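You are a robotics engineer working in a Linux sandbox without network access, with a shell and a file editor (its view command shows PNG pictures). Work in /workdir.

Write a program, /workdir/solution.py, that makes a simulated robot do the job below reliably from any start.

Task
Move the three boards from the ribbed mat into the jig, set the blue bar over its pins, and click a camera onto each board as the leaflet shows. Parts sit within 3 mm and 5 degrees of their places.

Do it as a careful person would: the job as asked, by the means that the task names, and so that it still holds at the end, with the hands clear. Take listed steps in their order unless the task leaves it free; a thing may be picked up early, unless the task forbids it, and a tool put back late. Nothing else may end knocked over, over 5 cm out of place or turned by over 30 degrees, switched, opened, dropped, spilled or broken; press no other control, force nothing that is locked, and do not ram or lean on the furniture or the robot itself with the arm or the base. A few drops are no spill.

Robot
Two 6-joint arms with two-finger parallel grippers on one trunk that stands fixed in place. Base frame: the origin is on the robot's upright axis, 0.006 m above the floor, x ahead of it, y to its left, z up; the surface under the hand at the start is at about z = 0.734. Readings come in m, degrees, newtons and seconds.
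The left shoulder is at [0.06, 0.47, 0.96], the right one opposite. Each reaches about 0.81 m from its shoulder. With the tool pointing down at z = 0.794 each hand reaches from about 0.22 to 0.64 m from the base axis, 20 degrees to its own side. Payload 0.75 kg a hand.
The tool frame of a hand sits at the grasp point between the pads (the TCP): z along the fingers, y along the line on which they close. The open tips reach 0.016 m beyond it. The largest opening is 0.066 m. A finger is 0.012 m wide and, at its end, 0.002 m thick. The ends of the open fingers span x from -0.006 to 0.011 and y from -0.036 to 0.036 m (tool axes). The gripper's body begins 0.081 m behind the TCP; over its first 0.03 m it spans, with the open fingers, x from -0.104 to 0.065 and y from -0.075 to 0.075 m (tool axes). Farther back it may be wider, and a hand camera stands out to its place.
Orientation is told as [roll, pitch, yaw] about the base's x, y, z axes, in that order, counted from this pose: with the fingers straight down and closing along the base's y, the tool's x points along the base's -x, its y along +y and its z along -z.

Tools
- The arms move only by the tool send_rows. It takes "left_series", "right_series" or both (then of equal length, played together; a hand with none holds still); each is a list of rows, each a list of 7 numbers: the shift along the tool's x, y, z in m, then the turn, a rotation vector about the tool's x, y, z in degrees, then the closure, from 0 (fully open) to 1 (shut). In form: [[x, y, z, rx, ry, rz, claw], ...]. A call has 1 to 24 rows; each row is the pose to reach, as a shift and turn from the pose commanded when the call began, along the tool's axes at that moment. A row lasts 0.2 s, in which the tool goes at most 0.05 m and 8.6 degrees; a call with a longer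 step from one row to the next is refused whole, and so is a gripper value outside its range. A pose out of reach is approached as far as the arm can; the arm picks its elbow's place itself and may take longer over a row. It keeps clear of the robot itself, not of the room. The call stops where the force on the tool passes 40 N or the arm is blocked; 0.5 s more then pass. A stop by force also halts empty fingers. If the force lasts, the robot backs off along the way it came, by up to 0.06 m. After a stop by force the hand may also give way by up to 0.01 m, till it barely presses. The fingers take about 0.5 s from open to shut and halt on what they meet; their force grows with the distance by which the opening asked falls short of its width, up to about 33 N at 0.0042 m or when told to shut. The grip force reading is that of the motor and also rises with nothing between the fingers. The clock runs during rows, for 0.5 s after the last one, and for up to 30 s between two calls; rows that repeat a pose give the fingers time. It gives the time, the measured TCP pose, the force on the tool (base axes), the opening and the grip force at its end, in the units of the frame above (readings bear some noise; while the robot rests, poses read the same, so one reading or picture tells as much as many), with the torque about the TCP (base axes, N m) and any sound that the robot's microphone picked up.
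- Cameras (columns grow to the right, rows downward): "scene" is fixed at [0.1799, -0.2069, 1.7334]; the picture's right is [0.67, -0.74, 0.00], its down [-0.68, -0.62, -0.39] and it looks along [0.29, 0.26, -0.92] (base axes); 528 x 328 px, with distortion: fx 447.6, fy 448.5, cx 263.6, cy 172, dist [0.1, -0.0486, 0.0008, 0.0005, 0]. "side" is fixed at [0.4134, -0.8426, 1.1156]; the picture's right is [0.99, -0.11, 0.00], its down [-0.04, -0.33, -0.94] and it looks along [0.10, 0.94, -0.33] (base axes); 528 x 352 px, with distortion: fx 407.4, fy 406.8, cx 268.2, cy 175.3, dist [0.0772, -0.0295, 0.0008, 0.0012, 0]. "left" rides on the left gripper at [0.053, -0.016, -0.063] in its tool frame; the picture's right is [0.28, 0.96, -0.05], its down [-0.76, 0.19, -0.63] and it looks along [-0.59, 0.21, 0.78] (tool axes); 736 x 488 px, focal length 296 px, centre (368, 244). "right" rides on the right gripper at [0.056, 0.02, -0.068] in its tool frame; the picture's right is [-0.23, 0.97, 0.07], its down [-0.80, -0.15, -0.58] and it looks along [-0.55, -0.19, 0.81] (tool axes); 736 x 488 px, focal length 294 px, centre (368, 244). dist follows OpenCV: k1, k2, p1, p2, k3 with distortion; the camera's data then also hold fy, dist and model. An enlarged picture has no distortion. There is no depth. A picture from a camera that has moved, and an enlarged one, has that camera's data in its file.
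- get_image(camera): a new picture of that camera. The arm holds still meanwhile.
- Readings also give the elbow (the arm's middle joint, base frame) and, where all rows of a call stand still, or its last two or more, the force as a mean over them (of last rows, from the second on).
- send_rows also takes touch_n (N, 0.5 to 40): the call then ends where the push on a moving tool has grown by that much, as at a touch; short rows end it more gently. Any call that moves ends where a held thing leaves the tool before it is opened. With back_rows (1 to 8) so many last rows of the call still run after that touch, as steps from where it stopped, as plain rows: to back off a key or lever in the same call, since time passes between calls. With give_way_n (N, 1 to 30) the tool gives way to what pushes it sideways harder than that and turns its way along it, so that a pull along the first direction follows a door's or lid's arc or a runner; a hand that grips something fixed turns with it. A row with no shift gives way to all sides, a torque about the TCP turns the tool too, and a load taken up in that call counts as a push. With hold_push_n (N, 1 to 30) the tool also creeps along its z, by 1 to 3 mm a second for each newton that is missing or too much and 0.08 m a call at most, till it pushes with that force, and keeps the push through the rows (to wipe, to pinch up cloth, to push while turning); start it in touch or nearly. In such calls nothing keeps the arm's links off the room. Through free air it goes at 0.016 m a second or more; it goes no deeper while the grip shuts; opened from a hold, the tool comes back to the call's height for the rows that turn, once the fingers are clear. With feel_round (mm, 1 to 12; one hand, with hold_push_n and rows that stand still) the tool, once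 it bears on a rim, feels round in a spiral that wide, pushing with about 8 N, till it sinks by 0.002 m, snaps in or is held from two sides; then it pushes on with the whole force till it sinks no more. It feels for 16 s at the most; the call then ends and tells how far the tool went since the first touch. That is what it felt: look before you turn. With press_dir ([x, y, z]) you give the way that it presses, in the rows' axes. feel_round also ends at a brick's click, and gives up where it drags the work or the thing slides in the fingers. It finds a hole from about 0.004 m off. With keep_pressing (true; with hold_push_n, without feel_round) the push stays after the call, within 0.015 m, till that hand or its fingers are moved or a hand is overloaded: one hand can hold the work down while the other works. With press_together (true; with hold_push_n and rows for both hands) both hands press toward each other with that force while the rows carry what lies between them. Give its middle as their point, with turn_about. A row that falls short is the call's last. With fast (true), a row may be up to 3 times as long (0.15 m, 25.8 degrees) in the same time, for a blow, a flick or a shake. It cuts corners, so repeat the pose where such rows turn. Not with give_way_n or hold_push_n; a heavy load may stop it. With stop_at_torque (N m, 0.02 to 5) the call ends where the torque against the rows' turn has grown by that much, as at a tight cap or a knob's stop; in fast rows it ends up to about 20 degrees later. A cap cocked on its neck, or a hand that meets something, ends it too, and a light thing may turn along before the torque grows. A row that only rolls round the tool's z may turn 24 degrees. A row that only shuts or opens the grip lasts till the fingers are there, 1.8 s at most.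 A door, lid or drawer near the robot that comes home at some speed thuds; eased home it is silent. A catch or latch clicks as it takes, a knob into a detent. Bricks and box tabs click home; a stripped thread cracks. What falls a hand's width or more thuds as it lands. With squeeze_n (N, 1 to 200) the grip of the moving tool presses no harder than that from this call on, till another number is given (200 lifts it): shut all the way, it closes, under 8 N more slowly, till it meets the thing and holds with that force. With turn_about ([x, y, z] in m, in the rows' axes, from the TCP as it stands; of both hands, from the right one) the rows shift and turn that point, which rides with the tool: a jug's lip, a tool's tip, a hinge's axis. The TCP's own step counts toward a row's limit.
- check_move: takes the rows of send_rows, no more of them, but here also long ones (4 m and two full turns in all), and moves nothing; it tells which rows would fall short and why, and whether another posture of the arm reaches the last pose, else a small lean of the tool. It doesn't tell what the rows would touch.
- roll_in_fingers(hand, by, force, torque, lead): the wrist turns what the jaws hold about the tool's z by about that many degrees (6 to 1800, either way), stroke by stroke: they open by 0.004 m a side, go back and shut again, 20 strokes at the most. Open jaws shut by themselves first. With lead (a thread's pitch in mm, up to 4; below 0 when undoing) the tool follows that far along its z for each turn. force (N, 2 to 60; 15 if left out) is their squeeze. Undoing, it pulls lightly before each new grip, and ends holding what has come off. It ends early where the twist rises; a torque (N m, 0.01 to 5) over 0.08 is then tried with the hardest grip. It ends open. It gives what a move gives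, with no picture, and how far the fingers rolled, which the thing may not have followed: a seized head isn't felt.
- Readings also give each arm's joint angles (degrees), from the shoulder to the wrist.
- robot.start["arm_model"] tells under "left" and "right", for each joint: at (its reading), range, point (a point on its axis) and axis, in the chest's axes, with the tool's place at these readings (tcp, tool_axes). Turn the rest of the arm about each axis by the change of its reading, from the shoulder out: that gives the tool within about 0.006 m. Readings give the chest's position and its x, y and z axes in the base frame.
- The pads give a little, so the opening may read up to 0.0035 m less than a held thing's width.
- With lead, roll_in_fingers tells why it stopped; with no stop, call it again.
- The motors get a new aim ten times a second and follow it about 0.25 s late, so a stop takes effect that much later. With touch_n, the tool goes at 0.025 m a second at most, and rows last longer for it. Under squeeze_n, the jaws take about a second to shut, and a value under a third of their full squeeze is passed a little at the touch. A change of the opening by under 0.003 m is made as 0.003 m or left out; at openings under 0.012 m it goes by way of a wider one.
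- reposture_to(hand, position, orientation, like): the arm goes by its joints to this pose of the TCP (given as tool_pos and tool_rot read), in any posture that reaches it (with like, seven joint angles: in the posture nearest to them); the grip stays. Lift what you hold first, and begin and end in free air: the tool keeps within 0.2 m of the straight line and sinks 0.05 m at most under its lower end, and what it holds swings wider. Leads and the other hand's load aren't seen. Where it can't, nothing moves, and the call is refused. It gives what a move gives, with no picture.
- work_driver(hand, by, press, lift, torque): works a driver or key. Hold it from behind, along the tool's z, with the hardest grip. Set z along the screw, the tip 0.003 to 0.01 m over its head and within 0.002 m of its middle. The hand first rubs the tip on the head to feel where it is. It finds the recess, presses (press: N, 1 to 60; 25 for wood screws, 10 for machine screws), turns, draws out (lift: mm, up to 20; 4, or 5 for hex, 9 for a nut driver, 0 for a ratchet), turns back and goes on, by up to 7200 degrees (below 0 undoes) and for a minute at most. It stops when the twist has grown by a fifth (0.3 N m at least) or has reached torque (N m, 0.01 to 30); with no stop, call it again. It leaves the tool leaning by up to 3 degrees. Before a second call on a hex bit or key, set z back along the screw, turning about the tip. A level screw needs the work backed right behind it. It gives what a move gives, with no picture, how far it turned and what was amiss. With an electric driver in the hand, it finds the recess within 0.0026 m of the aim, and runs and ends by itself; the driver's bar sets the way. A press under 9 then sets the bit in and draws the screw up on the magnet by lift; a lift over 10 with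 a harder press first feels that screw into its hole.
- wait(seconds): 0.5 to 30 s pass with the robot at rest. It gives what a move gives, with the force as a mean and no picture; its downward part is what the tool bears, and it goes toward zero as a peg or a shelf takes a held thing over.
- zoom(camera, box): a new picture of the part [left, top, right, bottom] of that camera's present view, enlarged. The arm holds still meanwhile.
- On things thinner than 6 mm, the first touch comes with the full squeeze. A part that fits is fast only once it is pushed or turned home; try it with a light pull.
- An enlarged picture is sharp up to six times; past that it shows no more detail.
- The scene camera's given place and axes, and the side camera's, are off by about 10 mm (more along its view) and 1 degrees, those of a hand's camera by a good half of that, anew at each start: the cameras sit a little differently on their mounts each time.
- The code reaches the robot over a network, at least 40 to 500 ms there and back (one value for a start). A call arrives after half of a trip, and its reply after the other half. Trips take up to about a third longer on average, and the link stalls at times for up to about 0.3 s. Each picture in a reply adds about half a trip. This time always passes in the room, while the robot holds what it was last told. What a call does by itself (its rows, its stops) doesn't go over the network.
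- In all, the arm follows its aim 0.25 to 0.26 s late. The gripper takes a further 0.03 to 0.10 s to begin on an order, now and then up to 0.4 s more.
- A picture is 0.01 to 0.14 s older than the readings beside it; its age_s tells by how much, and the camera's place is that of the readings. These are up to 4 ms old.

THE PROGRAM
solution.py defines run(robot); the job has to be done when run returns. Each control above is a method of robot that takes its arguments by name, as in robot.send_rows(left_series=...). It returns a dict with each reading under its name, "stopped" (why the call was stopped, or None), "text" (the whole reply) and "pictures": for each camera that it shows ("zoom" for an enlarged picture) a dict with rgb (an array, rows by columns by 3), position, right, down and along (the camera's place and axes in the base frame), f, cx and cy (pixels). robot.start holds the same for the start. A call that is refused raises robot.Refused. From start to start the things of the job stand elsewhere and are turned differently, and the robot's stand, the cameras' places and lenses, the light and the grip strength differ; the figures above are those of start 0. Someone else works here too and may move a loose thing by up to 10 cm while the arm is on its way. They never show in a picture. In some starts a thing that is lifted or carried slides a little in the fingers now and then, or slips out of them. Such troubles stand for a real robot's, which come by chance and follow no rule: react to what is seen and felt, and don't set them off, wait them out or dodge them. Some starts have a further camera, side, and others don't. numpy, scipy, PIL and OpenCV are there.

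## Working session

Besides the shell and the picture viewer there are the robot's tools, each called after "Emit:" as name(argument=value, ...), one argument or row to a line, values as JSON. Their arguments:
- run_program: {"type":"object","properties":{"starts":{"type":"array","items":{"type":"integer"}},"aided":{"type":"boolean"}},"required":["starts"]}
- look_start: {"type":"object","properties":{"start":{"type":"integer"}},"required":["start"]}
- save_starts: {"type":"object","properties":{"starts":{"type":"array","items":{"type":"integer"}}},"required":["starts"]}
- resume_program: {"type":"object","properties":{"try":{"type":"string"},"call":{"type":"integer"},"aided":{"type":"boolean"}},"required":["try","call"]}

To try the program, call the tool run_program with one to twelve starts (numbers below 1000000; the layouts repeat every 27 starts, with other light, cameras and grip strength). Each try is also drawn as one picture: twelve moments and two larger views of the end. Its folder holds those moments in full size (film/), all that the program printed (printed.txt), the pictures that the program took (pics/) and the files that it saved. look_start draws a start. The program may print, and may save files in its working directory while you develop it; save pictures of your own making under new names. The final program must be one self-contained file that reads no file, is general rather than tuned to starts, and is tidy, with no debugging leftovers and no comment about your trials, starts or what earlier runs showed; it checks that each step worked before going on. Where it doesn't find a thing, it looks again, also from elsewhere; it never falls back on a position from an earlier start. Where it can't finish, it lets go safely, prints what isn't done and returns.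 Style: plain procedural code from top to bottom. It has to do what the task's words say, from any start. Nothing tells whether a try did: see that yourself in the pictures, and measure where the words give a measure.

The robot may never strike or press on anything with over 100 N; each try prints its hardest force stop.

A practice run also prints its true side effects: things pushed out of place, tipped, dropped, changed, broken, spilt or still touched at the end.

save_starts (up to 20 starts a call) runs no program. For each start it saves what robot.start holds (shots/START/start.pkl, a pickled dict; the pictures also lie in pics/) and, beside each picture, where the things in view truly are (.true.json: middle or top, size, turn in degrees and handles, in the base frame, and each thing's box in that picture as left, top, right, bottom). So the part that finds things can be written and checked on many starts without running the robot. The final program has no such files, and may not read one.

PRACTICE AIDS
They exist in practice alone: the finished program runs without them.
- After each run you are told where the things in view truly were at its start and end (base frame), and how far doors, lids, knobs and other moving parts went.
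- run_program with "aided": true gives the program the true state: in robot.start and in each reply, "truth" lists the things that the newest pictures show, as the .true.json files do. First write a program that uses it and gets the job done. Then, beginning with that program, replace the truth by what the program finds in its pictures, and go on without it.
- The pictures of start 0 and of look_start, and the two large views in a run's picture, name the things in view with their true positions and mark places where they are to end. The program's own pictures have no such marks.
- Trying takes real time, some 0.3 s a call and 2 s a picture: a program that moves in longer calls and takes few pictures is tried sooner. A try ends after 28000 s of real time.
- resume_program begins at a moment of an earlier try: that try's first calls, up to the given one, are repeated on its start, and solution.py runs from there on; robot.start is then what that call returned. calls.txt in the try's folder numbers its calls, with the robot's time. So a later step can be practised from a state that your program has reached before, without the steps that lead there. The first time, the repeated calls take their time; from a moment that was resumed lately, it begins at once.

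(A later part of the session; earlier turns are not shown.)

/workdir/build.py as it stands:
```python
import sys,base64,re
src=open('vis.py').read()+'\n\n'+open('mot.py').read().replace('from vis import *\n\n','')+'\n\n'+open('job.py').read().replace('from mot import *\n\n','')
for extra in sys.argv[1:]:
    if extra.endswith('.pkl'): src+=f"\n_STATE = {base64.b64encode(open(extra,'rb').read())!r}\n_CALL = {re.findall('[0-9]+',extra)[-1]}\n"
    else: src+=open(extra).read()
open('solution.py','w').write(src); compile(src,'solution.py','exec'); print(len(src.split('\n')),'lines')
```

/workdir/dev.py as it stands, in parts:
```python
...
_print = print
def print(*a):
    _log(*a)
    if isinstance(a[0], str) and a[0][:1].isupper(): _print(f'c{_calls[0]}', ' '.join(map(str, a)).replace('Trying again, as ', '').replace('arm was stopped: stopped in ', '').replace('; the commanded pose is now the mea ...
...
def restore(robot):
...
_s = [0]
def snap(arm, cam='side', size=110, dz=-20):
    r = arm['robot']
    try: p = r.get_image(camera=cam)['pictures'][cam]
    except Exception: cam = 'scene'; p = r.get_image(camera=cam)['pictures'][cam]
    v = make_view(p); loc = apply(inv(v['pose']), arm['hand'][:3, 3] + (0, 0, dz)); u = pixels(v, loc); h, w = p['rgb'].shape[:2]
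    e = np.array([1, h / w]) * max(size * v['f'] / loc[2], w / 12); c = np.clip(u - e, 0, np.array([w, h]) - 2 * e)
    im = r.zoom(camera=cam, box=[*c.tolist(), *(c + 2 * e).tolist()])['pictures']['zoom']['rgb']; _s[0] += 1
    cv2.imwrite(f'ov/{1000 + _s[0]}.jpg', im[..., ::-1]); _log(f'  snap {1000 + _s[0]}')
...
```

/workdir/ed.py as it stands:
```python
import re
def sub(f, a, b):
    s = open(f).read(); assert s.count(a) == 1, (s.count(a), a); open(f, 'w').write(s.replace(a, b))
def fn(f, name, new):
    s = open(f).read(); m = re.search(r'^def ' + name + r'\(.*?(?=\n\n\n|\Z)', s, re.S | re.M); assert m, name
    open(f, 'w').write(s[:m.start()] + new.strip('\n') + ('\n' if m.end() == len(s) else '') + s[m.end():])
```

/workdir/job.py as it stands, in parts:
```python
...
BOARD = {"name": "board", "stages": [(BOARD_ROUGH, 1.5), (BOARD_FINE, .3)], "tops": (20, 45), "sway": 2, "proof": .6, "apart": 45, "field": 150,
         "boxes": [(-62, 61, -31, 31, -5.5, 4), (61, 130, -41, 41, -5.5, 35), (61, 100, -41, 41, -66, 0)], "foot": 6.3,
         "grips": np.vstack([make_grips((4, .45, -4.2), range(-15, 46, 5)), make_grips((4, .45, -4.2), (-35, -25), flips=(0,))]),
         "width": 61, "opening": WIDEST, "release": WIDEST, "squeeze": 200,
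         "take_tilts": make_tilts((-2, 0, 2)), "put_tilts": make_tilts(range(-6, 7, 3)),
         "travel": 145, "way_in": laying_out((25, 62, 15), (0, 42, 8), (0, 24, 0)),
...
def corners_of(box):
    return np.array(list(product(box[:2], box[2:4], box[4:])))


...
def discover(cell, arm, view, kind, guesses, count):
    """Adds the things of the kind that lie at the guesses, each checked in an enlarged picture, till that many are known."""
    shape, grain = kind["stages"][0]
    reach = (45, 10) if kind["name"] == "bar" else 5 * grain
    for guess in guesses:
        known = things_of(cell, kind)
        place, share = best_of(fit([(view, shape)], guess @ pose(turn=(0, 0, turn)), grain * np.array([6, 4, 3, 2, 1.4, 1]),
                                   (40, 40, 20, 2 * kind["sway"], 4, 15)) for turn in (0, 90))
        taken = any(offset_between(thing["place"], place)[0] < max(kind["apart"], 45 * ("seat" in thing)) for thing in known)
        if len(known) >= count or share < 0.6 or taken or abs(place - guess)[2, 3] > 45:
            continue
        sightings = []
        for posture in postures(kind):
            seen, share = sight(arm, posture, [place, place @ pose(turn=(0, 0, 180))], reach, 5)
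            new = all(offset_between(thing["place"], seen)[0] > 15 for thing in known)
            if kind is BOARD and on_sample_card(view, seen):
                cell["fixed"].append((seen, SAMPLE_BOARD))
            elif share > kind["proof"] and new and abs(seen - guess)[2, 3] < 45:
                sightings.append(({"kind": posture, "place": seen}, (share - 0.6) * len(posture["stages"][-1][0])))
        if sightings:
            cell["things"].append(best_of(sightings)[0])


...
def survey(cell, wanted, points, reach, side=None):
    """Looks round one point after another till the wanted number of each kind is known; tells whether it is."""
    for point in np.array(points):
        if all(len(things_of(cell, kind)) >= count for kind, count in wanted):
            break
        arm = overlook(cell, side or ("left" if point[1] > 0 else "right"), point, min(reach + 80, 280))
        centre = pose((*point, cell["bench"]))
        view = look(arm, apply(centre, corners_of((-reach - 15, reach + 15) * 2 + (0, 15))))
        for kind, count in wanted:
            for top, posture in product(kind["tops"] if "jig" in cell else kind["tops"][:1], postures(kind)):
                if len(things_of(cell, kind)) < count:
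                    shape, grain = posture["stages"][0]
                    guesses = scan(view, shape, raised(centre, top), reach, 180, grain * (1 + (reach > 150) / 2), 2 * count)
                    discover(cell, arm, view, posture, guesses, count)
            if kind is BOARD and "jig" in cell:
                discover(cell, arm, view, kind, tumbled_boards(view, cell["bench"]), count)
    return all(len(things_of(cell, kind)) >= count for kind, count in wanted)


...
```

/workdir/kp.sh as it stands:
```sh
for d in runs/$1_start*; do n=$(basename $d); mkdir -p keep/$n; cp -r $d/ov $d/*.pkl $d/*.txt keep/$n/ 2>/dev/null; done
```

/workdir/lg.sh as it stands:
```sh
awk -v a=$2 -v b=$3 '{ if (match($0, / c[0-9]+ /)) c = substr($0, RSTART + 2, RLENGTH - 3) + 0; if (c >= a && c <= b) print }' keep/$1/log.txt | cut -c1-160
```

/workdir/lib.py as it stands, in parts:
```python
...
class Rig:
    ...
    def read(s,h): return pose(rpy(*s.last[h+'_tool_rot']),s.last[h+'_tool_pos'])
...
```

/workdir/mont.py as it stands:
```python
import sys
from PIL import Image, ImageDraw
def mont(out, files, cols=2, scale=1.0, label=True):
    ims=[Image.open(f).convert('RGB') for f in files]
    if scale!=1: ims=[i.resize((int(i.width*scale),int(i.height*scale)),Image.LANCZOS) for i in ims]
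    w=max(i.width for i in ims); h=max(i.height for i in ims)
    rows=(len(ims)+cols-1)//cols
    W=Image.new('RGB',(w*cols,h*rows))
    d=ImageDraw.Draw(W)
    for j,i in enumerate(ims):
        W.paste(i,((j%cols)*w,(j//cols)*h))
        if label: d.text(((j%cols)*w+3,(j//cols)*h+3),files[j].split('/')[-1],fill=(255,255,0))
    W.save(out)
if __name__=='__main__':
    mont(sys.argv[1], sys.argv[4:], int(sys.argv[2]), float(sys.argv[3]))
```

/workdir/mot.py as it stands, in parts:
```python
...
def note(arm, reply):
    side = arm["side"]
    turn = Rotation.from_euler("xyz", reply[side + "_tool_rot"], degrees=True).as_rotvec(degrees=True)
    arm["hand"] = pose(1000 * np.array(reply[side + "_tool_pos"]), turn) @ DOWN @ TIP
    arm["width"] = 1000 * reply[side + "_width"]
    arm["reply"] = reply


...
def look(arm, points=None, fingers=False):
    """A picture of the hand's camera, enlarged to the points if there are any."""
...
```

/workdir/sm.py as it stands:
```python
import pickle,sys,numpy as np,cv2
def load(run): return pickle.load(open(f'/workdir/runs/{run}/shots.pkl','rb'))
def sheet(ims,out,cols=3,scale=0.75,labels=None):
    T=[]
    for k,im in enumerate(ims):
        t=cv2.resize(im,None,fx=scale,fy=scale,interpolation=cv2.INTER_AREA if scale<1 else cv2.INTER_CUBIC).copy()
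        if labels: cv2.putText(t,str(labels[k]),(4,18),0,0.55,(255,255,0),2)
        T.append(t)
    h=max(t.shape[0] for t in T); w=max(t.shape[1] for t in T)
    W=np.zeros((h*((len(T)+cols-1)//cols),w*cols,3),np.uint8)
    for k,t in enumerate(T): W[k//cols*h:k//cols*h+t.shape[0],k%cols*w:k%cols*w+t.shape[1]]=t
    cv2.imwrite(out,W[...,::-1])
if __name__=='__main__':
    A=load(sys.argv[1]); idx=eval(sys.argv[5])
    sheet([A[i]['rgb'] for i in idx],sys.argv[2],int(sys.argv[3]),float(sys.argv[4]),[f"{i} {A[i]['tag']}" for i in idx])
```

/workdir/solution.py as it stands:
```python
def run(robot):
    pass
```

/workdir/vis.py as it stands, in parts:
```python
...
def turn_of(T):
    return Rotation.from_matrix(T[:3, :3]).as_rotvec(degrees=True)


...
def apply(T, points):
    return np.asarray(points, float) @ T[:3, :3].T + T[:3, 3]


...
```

```bash
cd /workdir && sh kp.sh 090; grep -E "CASE|RESULT|loosen|  out |MISHAP|OFF|^check board|!!" keep/090_start134/log.txt | head -50 | cut -c1-120; sh lg.sh 090_start134 545 604 | grep -v "#.* jig" | cut -c1-140
```

```text
    loosen c461 moved [-0.5  2.1  0.6] F[0.7, 0.2, 0.1] w11.2 g0.1
    out c462 moved [ 0.1  0.1 29.7] F[-0.2, -0.4, -2.4] w11.2 g0.0
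    !! 478 ['heard: snap'] None
check board [-0.9 -0.2 -0.1] [ 0.  -0.1 -0.1]
RESULT True
CASE 0 lean 25 roll 2.7 corner [ 1.7 -0.   2.7]
    loosen c518 moved [-1.   1.  -1.9] F[1.1, 1.0, 5.1] w10.9 g0.1
    out c519 moved [-8.1 -1.1 -1.2] F[5.3, 5.0, 0.4] w11.2 g0.1
    out c520 moved [-1.8 -1.4 24. ] F[0.0, 0.3, -1.3] w11.2 g0.1
check board [-0.9 -0.7 -0.3] [ 0.1  0.1 -0.3]
RESULT True
CASE 1 lean 35 roll 2.0 corner [-2.4  0.1  1.7]
    loosen c552 moved [-2.2  1.7 -1.8] F[-2.8, 1.1, 6.5] w12.5 g3.9
    out c553 moved [-1.6 -1.3  5.3] F[10.6, 6.5, -1.9] w12.5 g4.6
    out c554 moved [-3.3 -0.4  0.2] F[10.2, 5.1, -1.1] w13.5 g6.9
    out c555 moved [-2.4 -1.1 22. ] F[3.1, 2.3, -3.7] w11.9 g2.6
RESULT False
    !! 575 [] stopped in row 15 (right hand): the held thing left the tool; the commanded pose is now the measured one
    out c578 moved [ 2.   2.7 44.4] F[0.0, -0.2, -1.9] w66.0 g0.0
    !! 602 [] stopped in row 9 (right hand): the force on the tool passed its limit at 42 N (the readings are from after
    !! 603 [] stopped in row 10 (right hand): the force on the tool passed its limit at 40 N (the readings are from afte
    out c606 moved [ 4.4  1.3 44.1] F[0.0, 0.0, -1.1] w66.0 g0.0
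    !! 625 [] stopped in row 8 (right hand): the force on the tool passed its limit at 45 N (the readings are from after
    !! 626 [] stopped in row 10 (right hand): the force on the tool passed its limit at 51 N (the readings are from afte
    out c629 moved [ 6.9  0.3 46.6] F[-0.6, 0.5, -2.5] w66.0 g0.1
    !! 650 [] stopped in row 8 (right hand): the force on the tool passed its limit at 40 N (the readings are from after
    !! 651 [] stopped in row 9 (right hand): the force on the tool passed its limit at 52 N (the readings are from after
    out c654 moved [ 6.3  1.6 47.7] F[0.2, -0.4, -1.8] w66.0 g0.0
    !! 672 [] stopped in row 9 (right hand): the force on the tool passed its limit at 42 N (the readings are from after
    !! 673 [] stopped in row 10 (right hand): the force on the tool passed its limit at 43 N (the readings are from afte
    out c676 moved [ 4.6  1.  44.1] F[0.5, 0.0, -1.8] w66.0 g0.2
    !! 694 [] stopped in row 10 (right hand): the force on the tool passed its limit at 41 N (the readings are from afte
    !! 695 [] stopped in row 10 (right hand): the force on the tool passed its limit at 43 N (the readings are from afte
    out c698 moved [ 6.5  0.6 45.3] F[-0.3, 0.1, -2.0] w66.0 g0.0
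    !! 717 [] stopped in row 10 (right hand): the force on the tool passed its limit at 44 N (the readings are from afte
    !! 718 [] stopped in row 10 (right hand): the force on the tool passed its limit at 40 N (the readings are from afte
    out c721 moved [ 4.9  0.8 44.2] F[0.9, 0.5, -2.0] w66.0 g0.1
    !! 739 [] stopped in row 11 (right hand): the force on the tool passed its limit at 42 N (the readings are from afte
    !! 740 [] stopped in row 9 (right hand): the force on the tool passed its limit at 52 N (the readings are from after
    out c743 moved [ 6.8  0.3 47.5] F[1.5, -0.3, -1.7] w66.0 g0.1
    !! 766 [] stopped in row 11 (right hand): the force on the tool passed its limit at 41 N (the readings are from afte
    !! 767 [] stopped in row 10 (right hand): the force on the tool passed its limit at 48 N (the readings are from afte
    out c770 moved [ 6.5  1.9 46. ] F[-1.0, -0.3, -1.5] w66.0 g0.1
    !! 788 [] stopped in row 10 (right hand): the force on the tool passed its limit at 40 N (the readings are from afte
    !! 789 [] stopped in row 11 (right hand): the force on the tool passed its limit at 44 N (the readings are from afte
    out c792 moved [ 5.2  1.4 43.5] F[0.4, 0.3, -2.3] w66.0 g0.0
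    !! 810 [] stopped in row 10 (right hand): the force on the tool passed its limit at 47 N (the readings are from afte
  #43 c546 camera check_hold r(5, 1.2) q0.80 d[ 0.  -0.1  0. ] [-0.4  0.1 -0.5]
    press c548 13 moved [ 0.1 -0.3  0. ] F[1.3, 1.0, 18.9] q[68.3 47.2] w7.3
    press c549 18 moved [ 0.1 -0.1  0. ] F[0.4, 0.2, 22.3] q[68.3 47.2] w7.3
  #44 c550 camera check_hold r(5, 1.2) q0.77 d[-0.  -0.1  0.3] [-0.6  0.2 -0.1]
CASE 1 lean 35 roll 2.0 corner [-2.4  0.1  1.7]
    press c551 2 moved [-0.2  0.4 -0.5] F[-0.6, 0.2, 7.0] q[68.3 47.3] w7.3
    loosen c552 moved [-2.2  1.7 -1.8] F[-2.8, 1.1, 6.5] w12.5 g3.9
    out c553 moved [-1.6 -1.3  5.3] F[10.6, 6.5, -1.9] w12.5 g4.6
    out c554 moved [-3.3 -0.4  0.2] F[10.2, 5.1, -1.1] w13.5 g6.9
    out c555 moved [-2.4 -1.1 22. ] F[3.1, 2.3, -3.7] w11.9 g2.6
  #45 c557 board on_seat r16 q0.27 d[7.5 9.  8.8] [0.7 1.9 3.3]
RESULT False
  snap 1001
plan board [ 558.  -105.6  762.1] cost 2.2 right lean 20 flip 
  #46 c562 board approach r32 q0.85 d[3.8 7.1 7.3] [ 1.4 -4.5 12.4]
  #47 c564 board approach r8 q0.89 d[-0.1  1.7 -1.3] [ 0.6 -0.8  0.2]
  #48 c566 board approach r4 q0.92 d[0.8 1.7 0.3] [-0.1 -0.3  0.1]
    nudge c567 [ 5.2  2.6 -2.3] miss [ 0.2 -0.3 -1.1] spare [35.1] F[-1.0, -1.1, 1.3] w66.0
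  #49 c568 board approach r2 q0.92 d[ 0.4  0.  -0.3] [ 0.1  0.1 -0. ]
    nudge c569 [ 0.5  0.4 -8.7] miss [0.1 0.  0.2] spare [33.2] F[-1.0, -0.2, 0.9] w66.0
  #50 c570 board grasp r3 q0.93 d[0.3 0.3 0.1] [-0.  -0.1  0.1]
  #51 c572 board check_hold r(5, 1.2) q0.92 d[ 0.3 -0.5  0.1] [-0.1 -0.3 -0.6]
== state 572 set_in cpu 24
  #52 c573 board check_hold r(5, 1.2) q0.93 d[-0.  -0.5 -0. ] [-0.1  0.  -0.6]
bring_over board [4.1 8.4 6.8] [ 1.9 -6.1 11.6]
    !! 575 [] stopped in row 15 (right hand): the held thing left the tool; the commanded pose is now the measured one
Trying again, as the right arm was stopped: stopped in row 15 (right hand): the held thing left the tool; the commanded pose is now the meas
    out c578 moved [ 2.   2.7 44.4] F[0.0, -0.2, -1.9] w66.0 g0.0
  #54 c584 board discover r7.5 q0.16 d[-0.5 -0.6  0.1] [ 0.7  0.5 -1.6]
  #55 c585 board discover r7.5 q0.07 d[-1.2 -1.2 -0.5] [-0.3  0.  -2. ]
  #56 c588 board discover r7.5 q0.94 d[-0.5  0.3  0.6] [-0.   0.5  0.2]
plan board [ 652.8 -400.6  752.8] cost 6.5 right lean 15 normal 
  #57 c590 board approach r32 q0.82 d[-0.3  6.5 -1.5] [0.6 0.4 0.2]
  #58 c592 board approach r8 q0.89 d[2.6 1.4 0.7] [-0.   0.   0.2]
  #59 c594 board approach r4 q0.84 d[ 1.2  1.4 -0.1] [0.  0.1 0.1]
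    nudge c595 [-0.1  0.6 -5.6] miss [1.9 0.1 1.3] spare [27.2] F[-0.9, 0.3, 1.4] w66.0
    nudge c596 [-1.9 -0.1 -1.3] miss [-0.7  0.4 -1. ] spare [26.8] F[2.3, -0.4, 0.9] w66.0
  #60 c597 board approach r2 q0.83 d[-0.1  0.4  0.1] [-0.  0. -0.]
    nudge c598 [ 0.2 -0.3 -8.9] miss [-0.3  0.1  0.1] spare [25.1] F[-1.0, 1.1, 1.4] w66.0
  #61 c599 board grasp r3 q0.80 d[0.3 0.1 0. ] [ 0.  -0.2  0. ]
  #62 c601 board check_hold r(5, 1.2) q0.80 d[ 0.1 -0.4 -0. ] [-0.3 -0.  -0. ]
== state 601 set_in cpu 29
    !! 602 [] stopped in row 9 (right hand): the force on the tool passed its limit at 42 N (the readings are from after the stop); the comm
Trying again, as the right arm was stopped: stopped in row 9 (right hand): the force on the tool passed its limit at 42 N (the readings are 
    !! 603 [] stopped in row 10 (right hand): the force on the tool passed its limit at 40 N (the readings are from after the stop); the com
Trying again, as the right arm was stopped: stopped in row 10 (right hand): the force on the tool passed its limit at 40 N (the readings are
```

```bash
cd /workdir; cat > pic.py <<'E'
import sys,glob
run,call=sys.argv[1],int(sys.argv[2])
calls=[l.split() for l in open(f'runs/{run}/calls.txt')]
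pics=sorted(glob.glob(f'runs/{run}/pics/*.png'),key=lambda f:int(f.split('/')[-1].split('_')[0]))
ids=[int(c[0]) for c in calls if c[3] in('zoom','get_image')]
print(pics[ids.index(call)-len(ids)])
E
ls runs/090_start134/pics | wc -l; ls runs/090_start134/pics | head -8; grep -c "zoom\|get_image" runs/090_start134/calls.txt; sed -n 580,589p runs/090_start134/calls.txt; python pic.py 090_start134 587; python mont.py v/a.png 2 1 keep/090_start134/ov/44.jpg keep/090_start134/ov/1001.jpg $(python pic.py 090_start134 582) $(python pic.py 090_start134 587)
```

```text
278
470_zoom.json
470_zoom.png
475_zoom.json
475_zoom.png
476_zoom.json
476_zoom.png
479_zoom.json
479_zoom.png
297
580 1159.8 s reposture_to
581 1165.2 s send_rows
582 1167.5 s send_rows
583 1167.6 s zoom
584 1168.0 s zoom
585 1168.4 s zoom
586 1171.4 s send_rows
587 1171.5 s zoom
588 1171.8 s zoom
589 1175.2 s send_rows
runs/090_start134/pics/645_zoom.pngTraceback (most recent call last):
  File "/workdir/pic.py", line 6, in <module>
    print(pics[ids.index(call)-len(ids)])
               ~~~~~~~~~^^^^^^
ValueError: 582 is not in list
```

View /workdir/v/a.png

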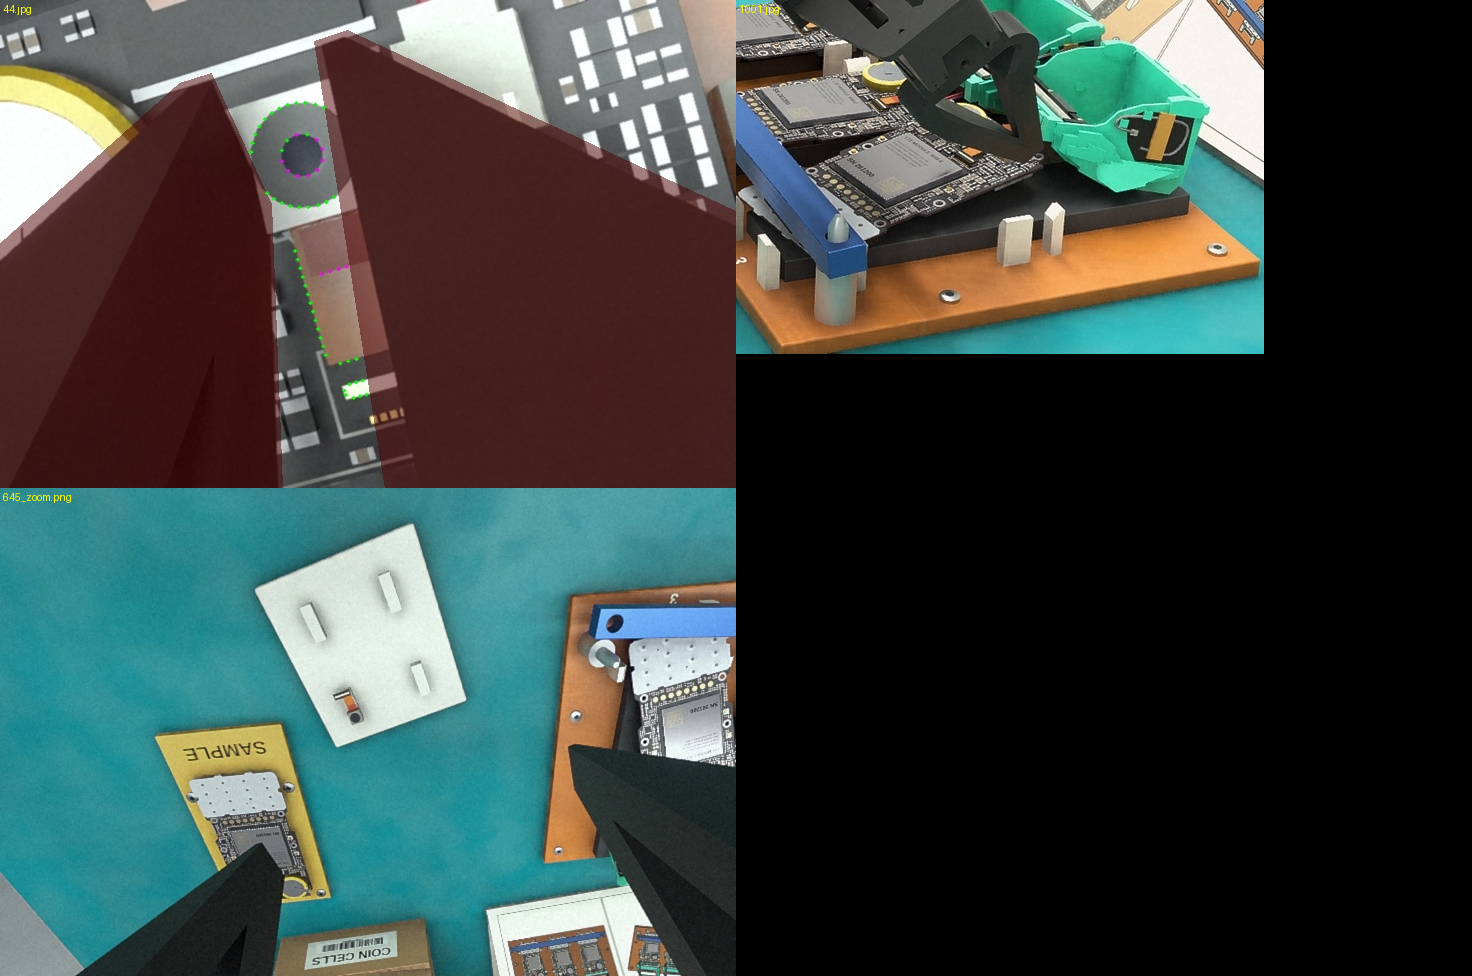

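```bash
cd /workdir && cat > x_see.py <<'E'


def _run(robot):
    cell = restore(robot); arm = cell['arms']['right']
    _print(arm['width'], arm['reply']['right_grasp_force'], arm['reply']['right_contact_force'])
    for k, r in enumerate((14, 30)):
        v = look(arm, apply(arm['hand'], corners_of((-r, r, -r, r, -3, 0))), fingers=True); cv2.imwrite(f'ov/{2000 + k}.jpg', np.clip(v['rgb'][..., ::-1] ** .7 * 5.3, 0, 255))
    snap(arm, 'side', 25, 0); snap(arm, 'scene', 25, 0)
E
python build.py dev.py keep/089_start134/state418.pkl x_see.py
```

```text
1532 lines
```

Emit:
resume_program(
  try="090_start134",
  call=552,
)

```text
start 134: the program ran to its end; ended at 1118 s after 7 calls; force stops 0; side effects: cam board b is still touched; cam module b is still touched; picture: runs/091_start134/film.png
truly, at the start (base frame, m): terminal board middle [0.376, 0.375, 0.76], turned 92.0 degrees; terminal board middle [0.395, 0.284, 0.76], turned 99.0 degrees; terminal board middle [0.419, 0.162, 0.76], turned 111.0 degrees; hold-down bar middle [0.406, -0.052, 0.749], turned -87.0 degrees; scanner camera module middle [0.478, -0.277, 0.758], turned -85.0 degrees; scanner camera module middle [0.497, -0.324, 0.758], turned -74.0 degrees; scanner camera module middle [0.531, -0.26, 0.758], turned -81.0 degrees; scanner camera module middle [0.546, -0.307, 0.758], turned -72.0 degrees; third receipt printer middle [0.329, 0.128, 0.765], turned to -12.8 degrees (shut 0.0, open 40.0); second receipt printer middle [0.3, 0.27, 0.765], turned to -12.9 degrees (shut 0.0, open 40.0); module rest middle [0.514, -0.291, 0.748], turned -71.0 degrees; ribbed foam mat middle [0.422, 0.278, 0.747], turned -81.0 degrees; first receipt printer middle [0.28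, 0.373, 0.765], turned to -12.8 degrees (shut 0.0, open 40.0)
truly, at the end (base frame, m): terminal board middle [0.544, 0.085, 0.764], turned -86.0 degrees; terminal board middle [0.557, -0.098, 0.764], turned -86.0 degrees; terminal board middle [0.55, -0.006, 0.764], turned -87.0 degrees; hold-down bar middle [0.503, -0.01, 0.774], turned -86.0 degrees; scanner camera module middle [0.584, 0.081, 0.768], turned -86.0 degrees; scanner camera module middle [0.597, -0.103, 0.768], turned -85.0 degrees; scanner camera module middle [0.59, -0.011, 0.768], turned -85.0 degrees; scanner camera module middle [0.546, -0.307, 0.758], turned -72.0 degrees; second receipt printer middle [0.651, -0.09, 0.776], turned to 0.0 degrees (shut 0.0, open 40.0); third receipt printer middle [0.644, 0.001, 0.776], turned to -0.0 degrees (shut 0.0, open 40.0); first receipt printer middle [0.638, 0.088, 0.776], turned to -0.0 degrees (shut 0.0, open 40.0); module rest middle [0.514, -0.291, 0.748], turned -71.0 degrees; camera leaflet middle [0.818, 0.022, 0.873], turned -82.0 degrees; carton of coin cells middle [0.823, -0.323, 0.768], turned -84.0 degrees; carton of aerial films middle [0.824, -0.327, 0.823], turned -89.0 degrees; carton of sim holders middle [0.824, -0.331, 0.878], turned -94.0 degrees
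truly, parts that move: third receipt printer turns from 0 (shut) to 40 (open) degrees: -12.8 at the start, -12.8 to -0 on the way, -0 at the end; second receipt printer turns from 0 (shut) to 40 (open) degrees: -12.9 at the start, -12.9 to -0 on the way, 0 at the end; first receipt printer turns from 0 (shut) to 40 (open) degrees: -12.8 at the start, -12.8 to -0 on the way, -0 at the end
12.5 3.8 [0.0, 1.4, 5.1]
[ WARN:0@154.567] global loadsave.cpp:1063 imwrite_ Unsupported depth image for selected encoder is fallbacked to CV_8U.
real 4 cpu 1
```

```bash
cd /workdir && python mont.py v/a.png 2 1 runs/091_start134/ov/{2000,2001,1001,1002}.jpg
```

```text
(no output)
```

View /workdir/v/a.png

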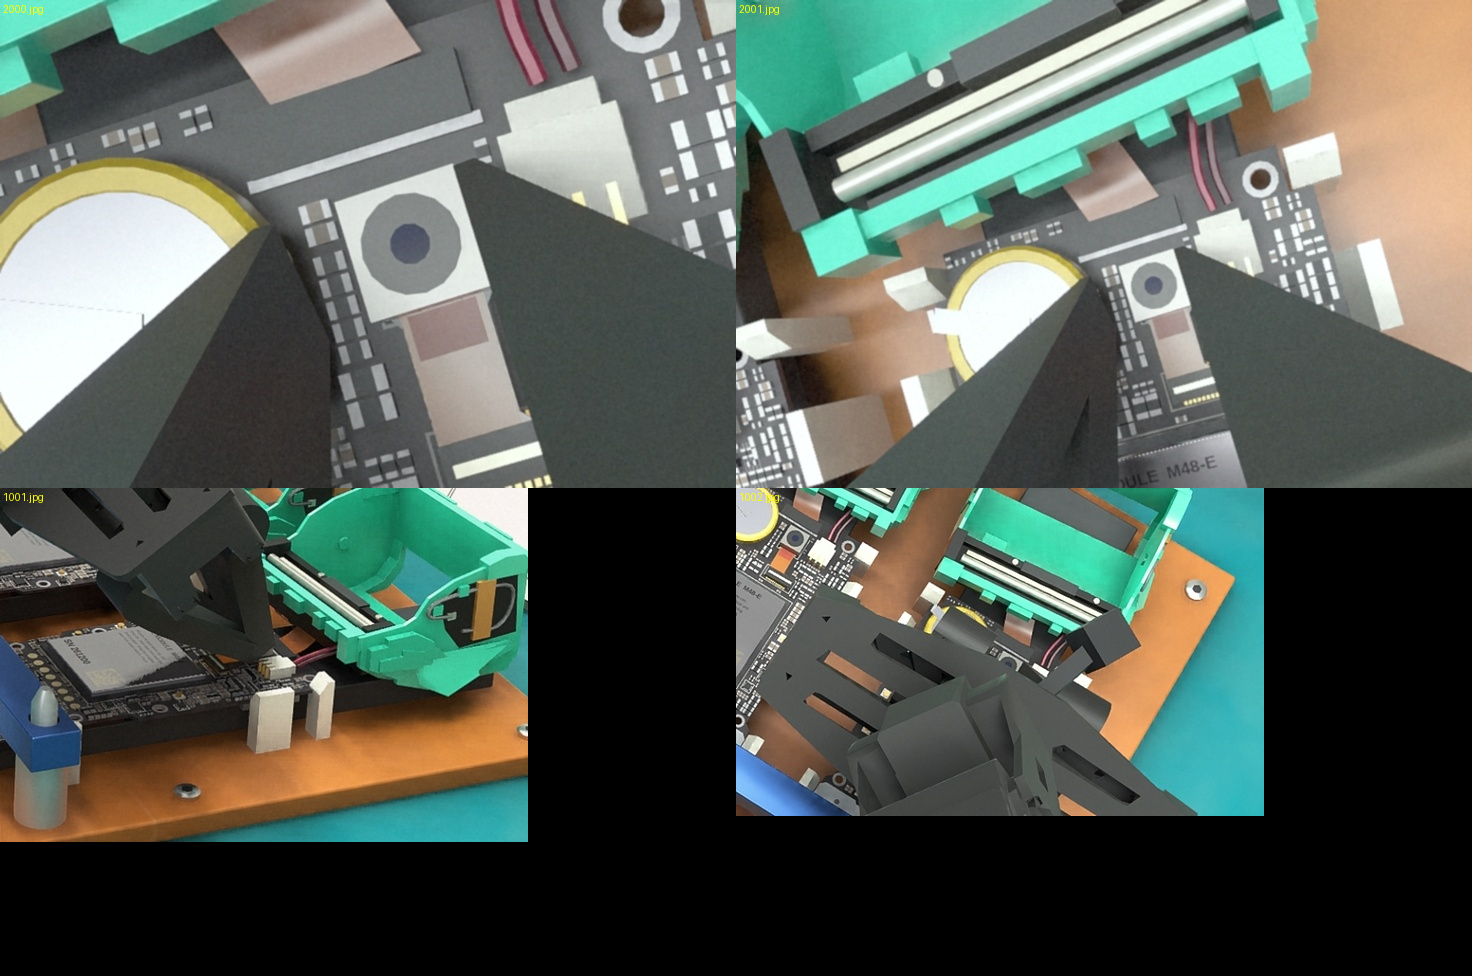

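```bash
cd /workdir && cat > x_see.py <<'E'


def _run(robot):
    cell = restore(robot); arm = cell['arms']['right']; h0 = arm['hand'].copy()
    def show(s): _print(s, arm['width'], arm['reply']['right_grasp_force'], arm['reply']['right_contact_force'], (arm['hand'] - h0)[:3, 3], turn_of(arm['hand'] @ inv(h0)))
    def rows(w, d=(0, 0, 0), n=1):
        t = arm['hand'][:3, :3].T @ np.array(d) / 1000
        note(arm, robot.send_rows(right_series=[[*t.tolist(), 0, 0, 0, 1 - w / 66]] * n)); show(f'w{w} {d}')
        v = look(arm, apply(arm['hand'], corners_of((-14, 14, -14, 14, -3, 0))), fingers=True); _s[0] += 1
        cv2.imwrite(f'ov/{2000 + _s[0]}.jpg', np.uint8(np.clip(v['rgb'][..., ::-1] ** .7 * 5.3, 0, 255)))
    show('start')
    rows(11.5, (0, -1, 0), 3)
    rows(11.5, (0, -1, 0), 3)
    rows(11.5, (0, 2, 0), 3)
    rows(8.8)
    rows(8.8, (0, -1, 0))
    rows(12.5)
    rows(16)
    rows(20)
    rows(10)
E
python build.py dev.py keep/089_start134/state418.pkl x_see.py
```

```text
1544 lines
```

Emit:
resume_program(
  try="090_start134",
  call=552,
)

```text
start 134: the program ran to its end; ended at 1133 s after 19 calls; force stops 0; side effects: cam board b is still touched; cam module b is still touched; picture: runs/092_start134/film.png
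truly, at the start (base frame, m): terminal board middle [0.376, 0.375, 0.76], turned 92.0 degrees; terminal board middle [0.395, 0.284, 0.76], turned 99.0 degrees; terminal board middle [0.419, 0.162, 0.76], turned 111.0 degrees; hold-down bar middle [0.406, -0.052, 0.749], turned -87.0 degrees; scanner camera module middle [0.478, -0.277, 0.758], turned -85.0 degrees; scanner camera module middle [0.497, -0.324, 0.758], turned -74.0 degrees; scanner camera module middle [0.531, -0.26, 0.758], turned -81.0 degrees; scanner camera module middle [0.546, -0.307, 0.758], turned -72.0 degrees; third receipt printer middle [0.329, 0.128, 0.765], turned to -12.8 degrees (shut 0.0, open 40.0); second receipt printer middle [0.3, 0.27, 0.765], turned to -12.9 degrees (shut 0.0, open 40.0); module rest middle [0.514, -0.291, 0.748], turned -71.0 degrees; ribbed foam mat middle [0.422, 0.278, 0.747], turned -81.0 degrees; first receipt printer middle [0.28, 0.373, 0.765], turned to -12.8 degrees (shut 0.0, open 40.0)
truly, at the end (base frame, m): terminal board middle [0.544, 0.085, 0.764], turned -86.0 degrees; terminal board middle [0.557, -0.098, 0.764], turned -86.0 degrees; terminal board middle [0.55, -0.006, 0.764], turned -87.0 degrees; hold-down bar middle [0.503, -0.01, 0.774], turned -86.0 degrees; scanner camera module middle [0.584, 0.081, 0.768], turned -86.0 degrees; scanner camera module middle [0.597, -0.103, 0.768], turned -84.0 degrees; scanner camera module middle [0.59, -0.011, 0.768], turned -85.0 degrees; scanner camera module middle [0.546, -0.307, 0.758], turned -72.0 degrees; second receipt printer middle [0.651, -0.089, 0.776], turned to -0.0 degrees (shut 0.0, open 40.0); third receipt printer middle [0.644, 0.001, 0.776], turned to -0.0 degrees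 (shut 0.0, open 40.0); first receipt printer middle [0.638, 0.088, 0.776], turned to -0.0 degrees (shut 0.0, open 40.0); module rest middle [0.514, -0.291, 0.748], turned -71.0 degrees; camera leaflet middle [0.818, 0.022, 0.873], turned -82.0 degrees; carton of coin cells middle [0.823, -0.323, 0.768], turned -84.0 degrees; carton of aerial films middle [0.824, -0.327, 0.823], turned -89.0 degrees; carton of sim holders middle [0.824, -0.331, 0.878], turned -94.0 degrees
truly, parts that move: third receipt printer turns from 0 (shut) to 40 (open) degrees: -12.8 at the start, -12.8 to -0 on the way, -0 at the end; second receipt printer turns from 0 (shut) to 40 (open) degrees: -12.9 at the start, -12.9 to -0 on the way, -0 at the end; first receipt printer turns from 0 (shut) to 40 (open) degrees: -12.8 at the start, -12.8 to -0 on the way, -0 at the end
start 12.5 3.8 [0.0, 1.4, 5.1] [0. 0. 0.] [ 0.  0. -0.]
w11.5 (0, -1, 0) 12.5 4.2 [-0.1, 0.8, 3.7] [ 0.1 -0.3 -0. ] [-0.   0.1  0.1]
w11.5 (0, -1, 0) 12.5 4.3 [1.1, 1.4, 5.8] [ 0.1 -0.2  0. ] [-0.  -0.   0.2]
w11.5 (0, 2, 0) 12.5 4.3 [-4.3, -1.9, 8.3] [-0.2 -0.2 -0. ] [-0.1  0.1  0.1]
w8.8 (0, 0, 0) 12.200000000000001 9.6 [-1.6, -0.2, 6.8] [-0.4 -0.1 -0. ] [-0.3  0.1  0.2]
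w8.8 (0, -1, 0) 12.200000000000001 8.5 [-2.2, -0.6, 8.6] [-0.3 -0.1 -0. ] [-0.3  0.1  0.1]
w12.5 (0, 0, 0) 12.200000000000001 9.6 [-1.2, 1.9, 5.7] [-0.1 -0.1  0. ] [-0.2 -0.   0.1]
w16 (0, 0, 0) 13.5 0.0 [-1.8, -1.3, 6.7] [-0.1 -0.6 -0.2] [-0.3  0.1  0.1]
w20 (0, 0, 0) 13.899999999999999 0.1 [-0.6, 0.4, 7.4] [ 0.  -0.2 -0.5] [ 0.  -0.1  0.2]
w10 (0, 0, 0) 12.200000000000001 9.3 [-1.7, -0.1, 7.5] [0.2 0.  0. ] [-0.1 -0.1  0.2]
real 26 cpu 1
```

```bash
cd /workdir; python - <<'E'
s=open('x_see.py').read()
s=s[:s.index("    show('start')")].replace("n=1):","n=1, **o):").replace("]] * n))","]] * n, **o))")+'''    show('start')
    rows(0, n=3, squeeze_n=2)
    rows(0, n=3, squeeze_n=1)
    rows(0, (-3, 0, -1), 4)
    rows(0, (-3, 0, -1), 4)
    rows(arm['width'] + 4.2)
    rows(arm['width'], (0, 0, 15), 4)
'''
open('x_see.py','w').write(s)
E
python build.py dev.py keep/089_start134/state418.pkl x_see.py
```

```text
1541 lines
```

Emit:
resume_program(
  try="090_start134",
  call=551,
)

```text
start 134: the program ran to its end; ended at 1125 s after 13 calls; force stops 0; side effects: cam board b is still touched; cam module b is still touched; picture: runs/093_start134/film.png
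truly, at the start (base frame, m): terminal board middle [0.376, 0.375, 0.76], turned 92.0 degrees; terminal board middle [0.395, 0.284, 0.76], turned 99.0 degrees; terminal board middle [0.419, 0.162, 0.76], turned 111.0 degrees; hold-down bar middle [0.406, -0.052, 0.749], turned -87.0 degrees; scanner camera module middle [0.478, -0.277, 0.758], turned -85.0 degrees; scanner camera module middle [0.497, -0.324, 0.758], turned -74.0 degrees; scanner camera module middle [0.531, -0.26, 0.758], turned -81.0 degrees; scanner camera module middle [0.546, -0.307, 0.758], turned -72.0 degrees; third receipt printer middle [0.329, 0.128, 0.765], turned to -12.8 degrees (shut 0.0, open 40.0); second receipt printer middle [0.3, 0.27, 0.765], turned to -12.9 degrees (shut 0.0, open 40.0); module rest middle [0.514, -0.291, 0.748], turned -71.0 degrees; ribbed foam mat middle [0.422, 0.278, 0.747], turned -81.0 degrees; first receipt printer middle [0.28, 0.373, 0.765], turned to -12.8 degrees (shut 0.0, open 40.0)
truly, at the end (base frame, m): terminal board middle [0.544, 0.085, 0.764], turned -86.0 degrees; terminal board middle [0.556, -0.098, 0.764], turned -86.0 degrees; terminal board middle [0.55, -0.006, 0.764], turned -87.0 degrees; hold-down bar middle [0.503, -0.01, 0.774], turned -86.0 degrees; scanner camera module middle [0.584, 0.081, 0.768], turned -86.0 degrees; scanner camera module middle [0.596, -0.103, 0.768], turned -86.0 degrees; scanner camera module middle [0.59, -0.011, 0.768], turned -85.0 degrees; scanner camera module middle [0.546, -0.307, 0.758], turned -72.0 degrees; second receipt printer middle [0.65, -0.092, 0.776], turned to -0.0 degrees (shut 0.0, open 40.0); third receipt printer middle [0.644, 0.001, 0.776], turned to -0.0 degrees (shut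 0.0, open 40.0); first receipt printer middle [0.638, 0.088, 0.776], turned to -0.0 degrees (shut 0.0, open 40.0); module rest middle [0.514, -0.291, 0.748], turned -71.0 degrees; camera leaflet middle [0.818, 0.022, 0.873], turned -82.0 degrees; carton of coin cells middle [0.823, -0.323, 0.768], turned -84.0 degrees; carton of aerial films middle [0.824, -0.327, 0.823], turned -89.0 degrees; carton of sim holders middle [0.824, -0.331, 0.878], turned -94.0 degrees
truly, parts that move: third receipt printer turns from 0 (shut) to 40 (open) degrees: -12.8 at the start, -12.8 to -0 on the way, -0 at the end; second receipt printer turns from 0 (shut) to 40 (open) degrees: -12.9 at the start, -12.9 to -0 on the way, -0 at the end; first receipt printer turns from 0 (shut) to 40 (open) degrees: -12.8 at the start, -12.8 to -0 on the way, -0 at the end
start 7.3 33.3 [-1.1, 0.5, 7.6] [0. 0. 0.] [-0.  0.  0.]
w0 (0, 0, 0) 8.3 4.5 [0.5, 0.4, 5.7] [ 0.   0.1 -0.1] [ 0.  -0.1 -0.2]
w0 (0, 0, 0) 8.3 2.8 [0.4, 1.0, 3.5] [-0.3 -0.1 -1.4] [-0.1 -0.1 -0.2]
w0 (-3, 0, -1) 8.6 3.7 [5.1, 2.8, 6.5] [-0.6 -0.8 -1.8] [-0.1 -0.4 -0.1]
w0 (-3, 0, -1) 8.6 3.8 [7.5, 4.5, 5.5] [-1.2 -1.3 -2. ] [ 0.3 -0.6 -0.1]
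w12.8 (0, 0, 0) 12.5 8.7 [5.4, 3.3, 1.9] [-4.2  1.1 -2. ] [ 0.4 -0.5  0.1]
w12.5 (0, 0, 15) 12.9 0.0 [4.1, 2.2, 2.2] [-10.1  -0.4  -2. ] [-0.7  1.  -0.1]
real 12 cpu 1
```

```bash
cd /workdir && cat > pic.py <<'E'
import sys,glob
def pic(run,call):
    calls=[l.split() for l in open(f'runs/{run}/calls.txt')]
    pics=sorted(glob.glob(f'runs/{run}/pics/*_zoom.png'),key=lambda f:int(f.split('/')[-1].split('_')[0]))
    ids=[int(c[0]) for c in calls if c[3]=='zoom']
    return pics[ids.index(call)-len(ids)]
if __name__=='__main__': print(*(pic(sys.argv[1],int(c)) for c in sys.argv[2:]))
E
cat redo.py; python pic.py 090_start134 583 587 588; python mont.py v/a.png 2 1 $(python pic.py 090_start134 583 587 588) keep/090_start134/ov/56.jpg
```

```text
"""offline: redo home_in on saved overlays: python redo.py run '(i,j)' cols ; writes v/a.png"""
import sys,pickle,glob
from job import *
from sm import sheet
np.set_printoptions(suppress=True,precision=1)
KINDS={k['name']:k for k in (BOARD,BAR,CAMERA,JIG,REST)}
def draw(view, kind, place):
    shape,reach=kind['stages'][-1]; shape=shape_from(apply(inv(place),view['pose'][:3,3]),shape,kind)
    im = np.clip(view['rgb'], 0, 255).astype(np.uint8); im[view['open'] == 0] = im[view['open'] == 0] // 2 + np.uint8((40, 0, 0))
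    pts, edge, across, found = match_edges(view, shape, place, reach)
    if len(pts):
        at = pixels(view, apply(inv(view['pose']) @ place, pts)); good = found & (abs(((at - edge) * across).sum(1)) < 1.3)
        for (x, y), g in zip(at, good): cv2.circle(im, (int(round(x * 8)), int(round(y * 8))), 10, (0, 255, 0) if g else (255, 0, 255), -1, 16, 3)
    return im
def load(run,i):
    run=sorted(glob.glob(f'keep/*{run}')+glob.glob(f'runs/*{run}'))[0]
    v,kind,guess,reach,twist,leeway,place,share=pickle.load(open(f'{run}/ov/{i}.pkl','rb'))
    v['rgb']=cv2.imdecode(v['rgb'],1).astype(np.float32); v['open']=cv2.imdecode(v['open'],0)
    return v,KINDS[kind] if isinstance(kind,str) else kind,guess,reach,twist,place,share
if __name__=='__main__':
    ims=[];idx=list(eval(sys.argv[2]))
    for i in idx:
        v,kind,guess,reach,twist,place,share=load(sys.argv[1],i)
        p,q=home_in(v,kind,guess,reach,twist); d=inv(guess[0])@p
        print(i,kind['name'],f'q {share:.2f}->{q:.2f}',d[:3,3],turn_of(d),'vs old',(inv(place)@p)[:3,3]); ims.append(draw(v,kind,p))
    cols=int(sys.argv[3]) if len(sys.argv)>3 else 2
    sheet(ims,'v/a.png',cols,min(1,1600/736/cols),idx)
runs/090_start134/pics/641_zoom.png runs/090_start134/pics/645_zoom.png runs/090_start134/pics/646_zoom.png
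```

View /workdir/v/a.png

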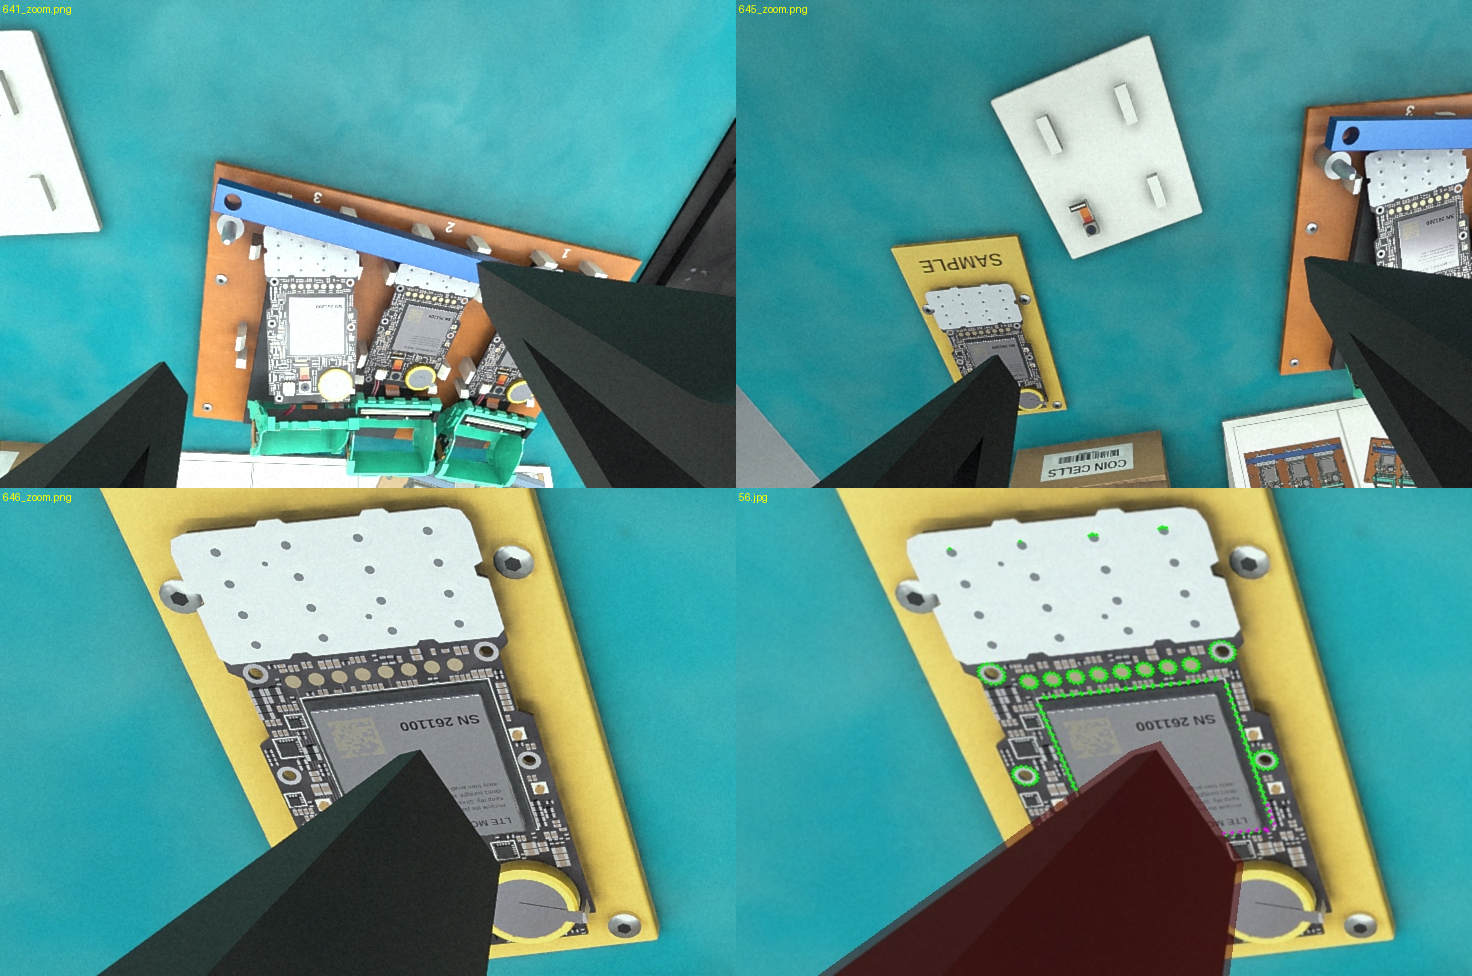

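```bash
cd /workdir && python - <<'E'
from ed import *
sub('job.py','if kind is BOARD and on_sample_card','if kind["name"] == "board" and on_sample_card')
sub('job.py','if kind is BOARD and "jig" in cell','if kind["name"] == "board" and "jig" in cell')
s=open('x_see.py').read()
s=s[:s.index("    show('start')")]+'''    show('start')
    for k in range(6): rows(arm['width'], (-5, 0, -3), 4)
    rows(arm['width'], (0, 0, 35), 6)
    snap(arm, 'side', 45, 0)
'''
open('x_see.py','w').write(s)
E
grep -n "is BOARD\|is CAMERA" job.py; python build.py dev.py keep/089_start134/state418.pkl x_see.py
```

```text
473:    if thing["kind"] is CAMERA_ON_BOARD:
1538 lines
```

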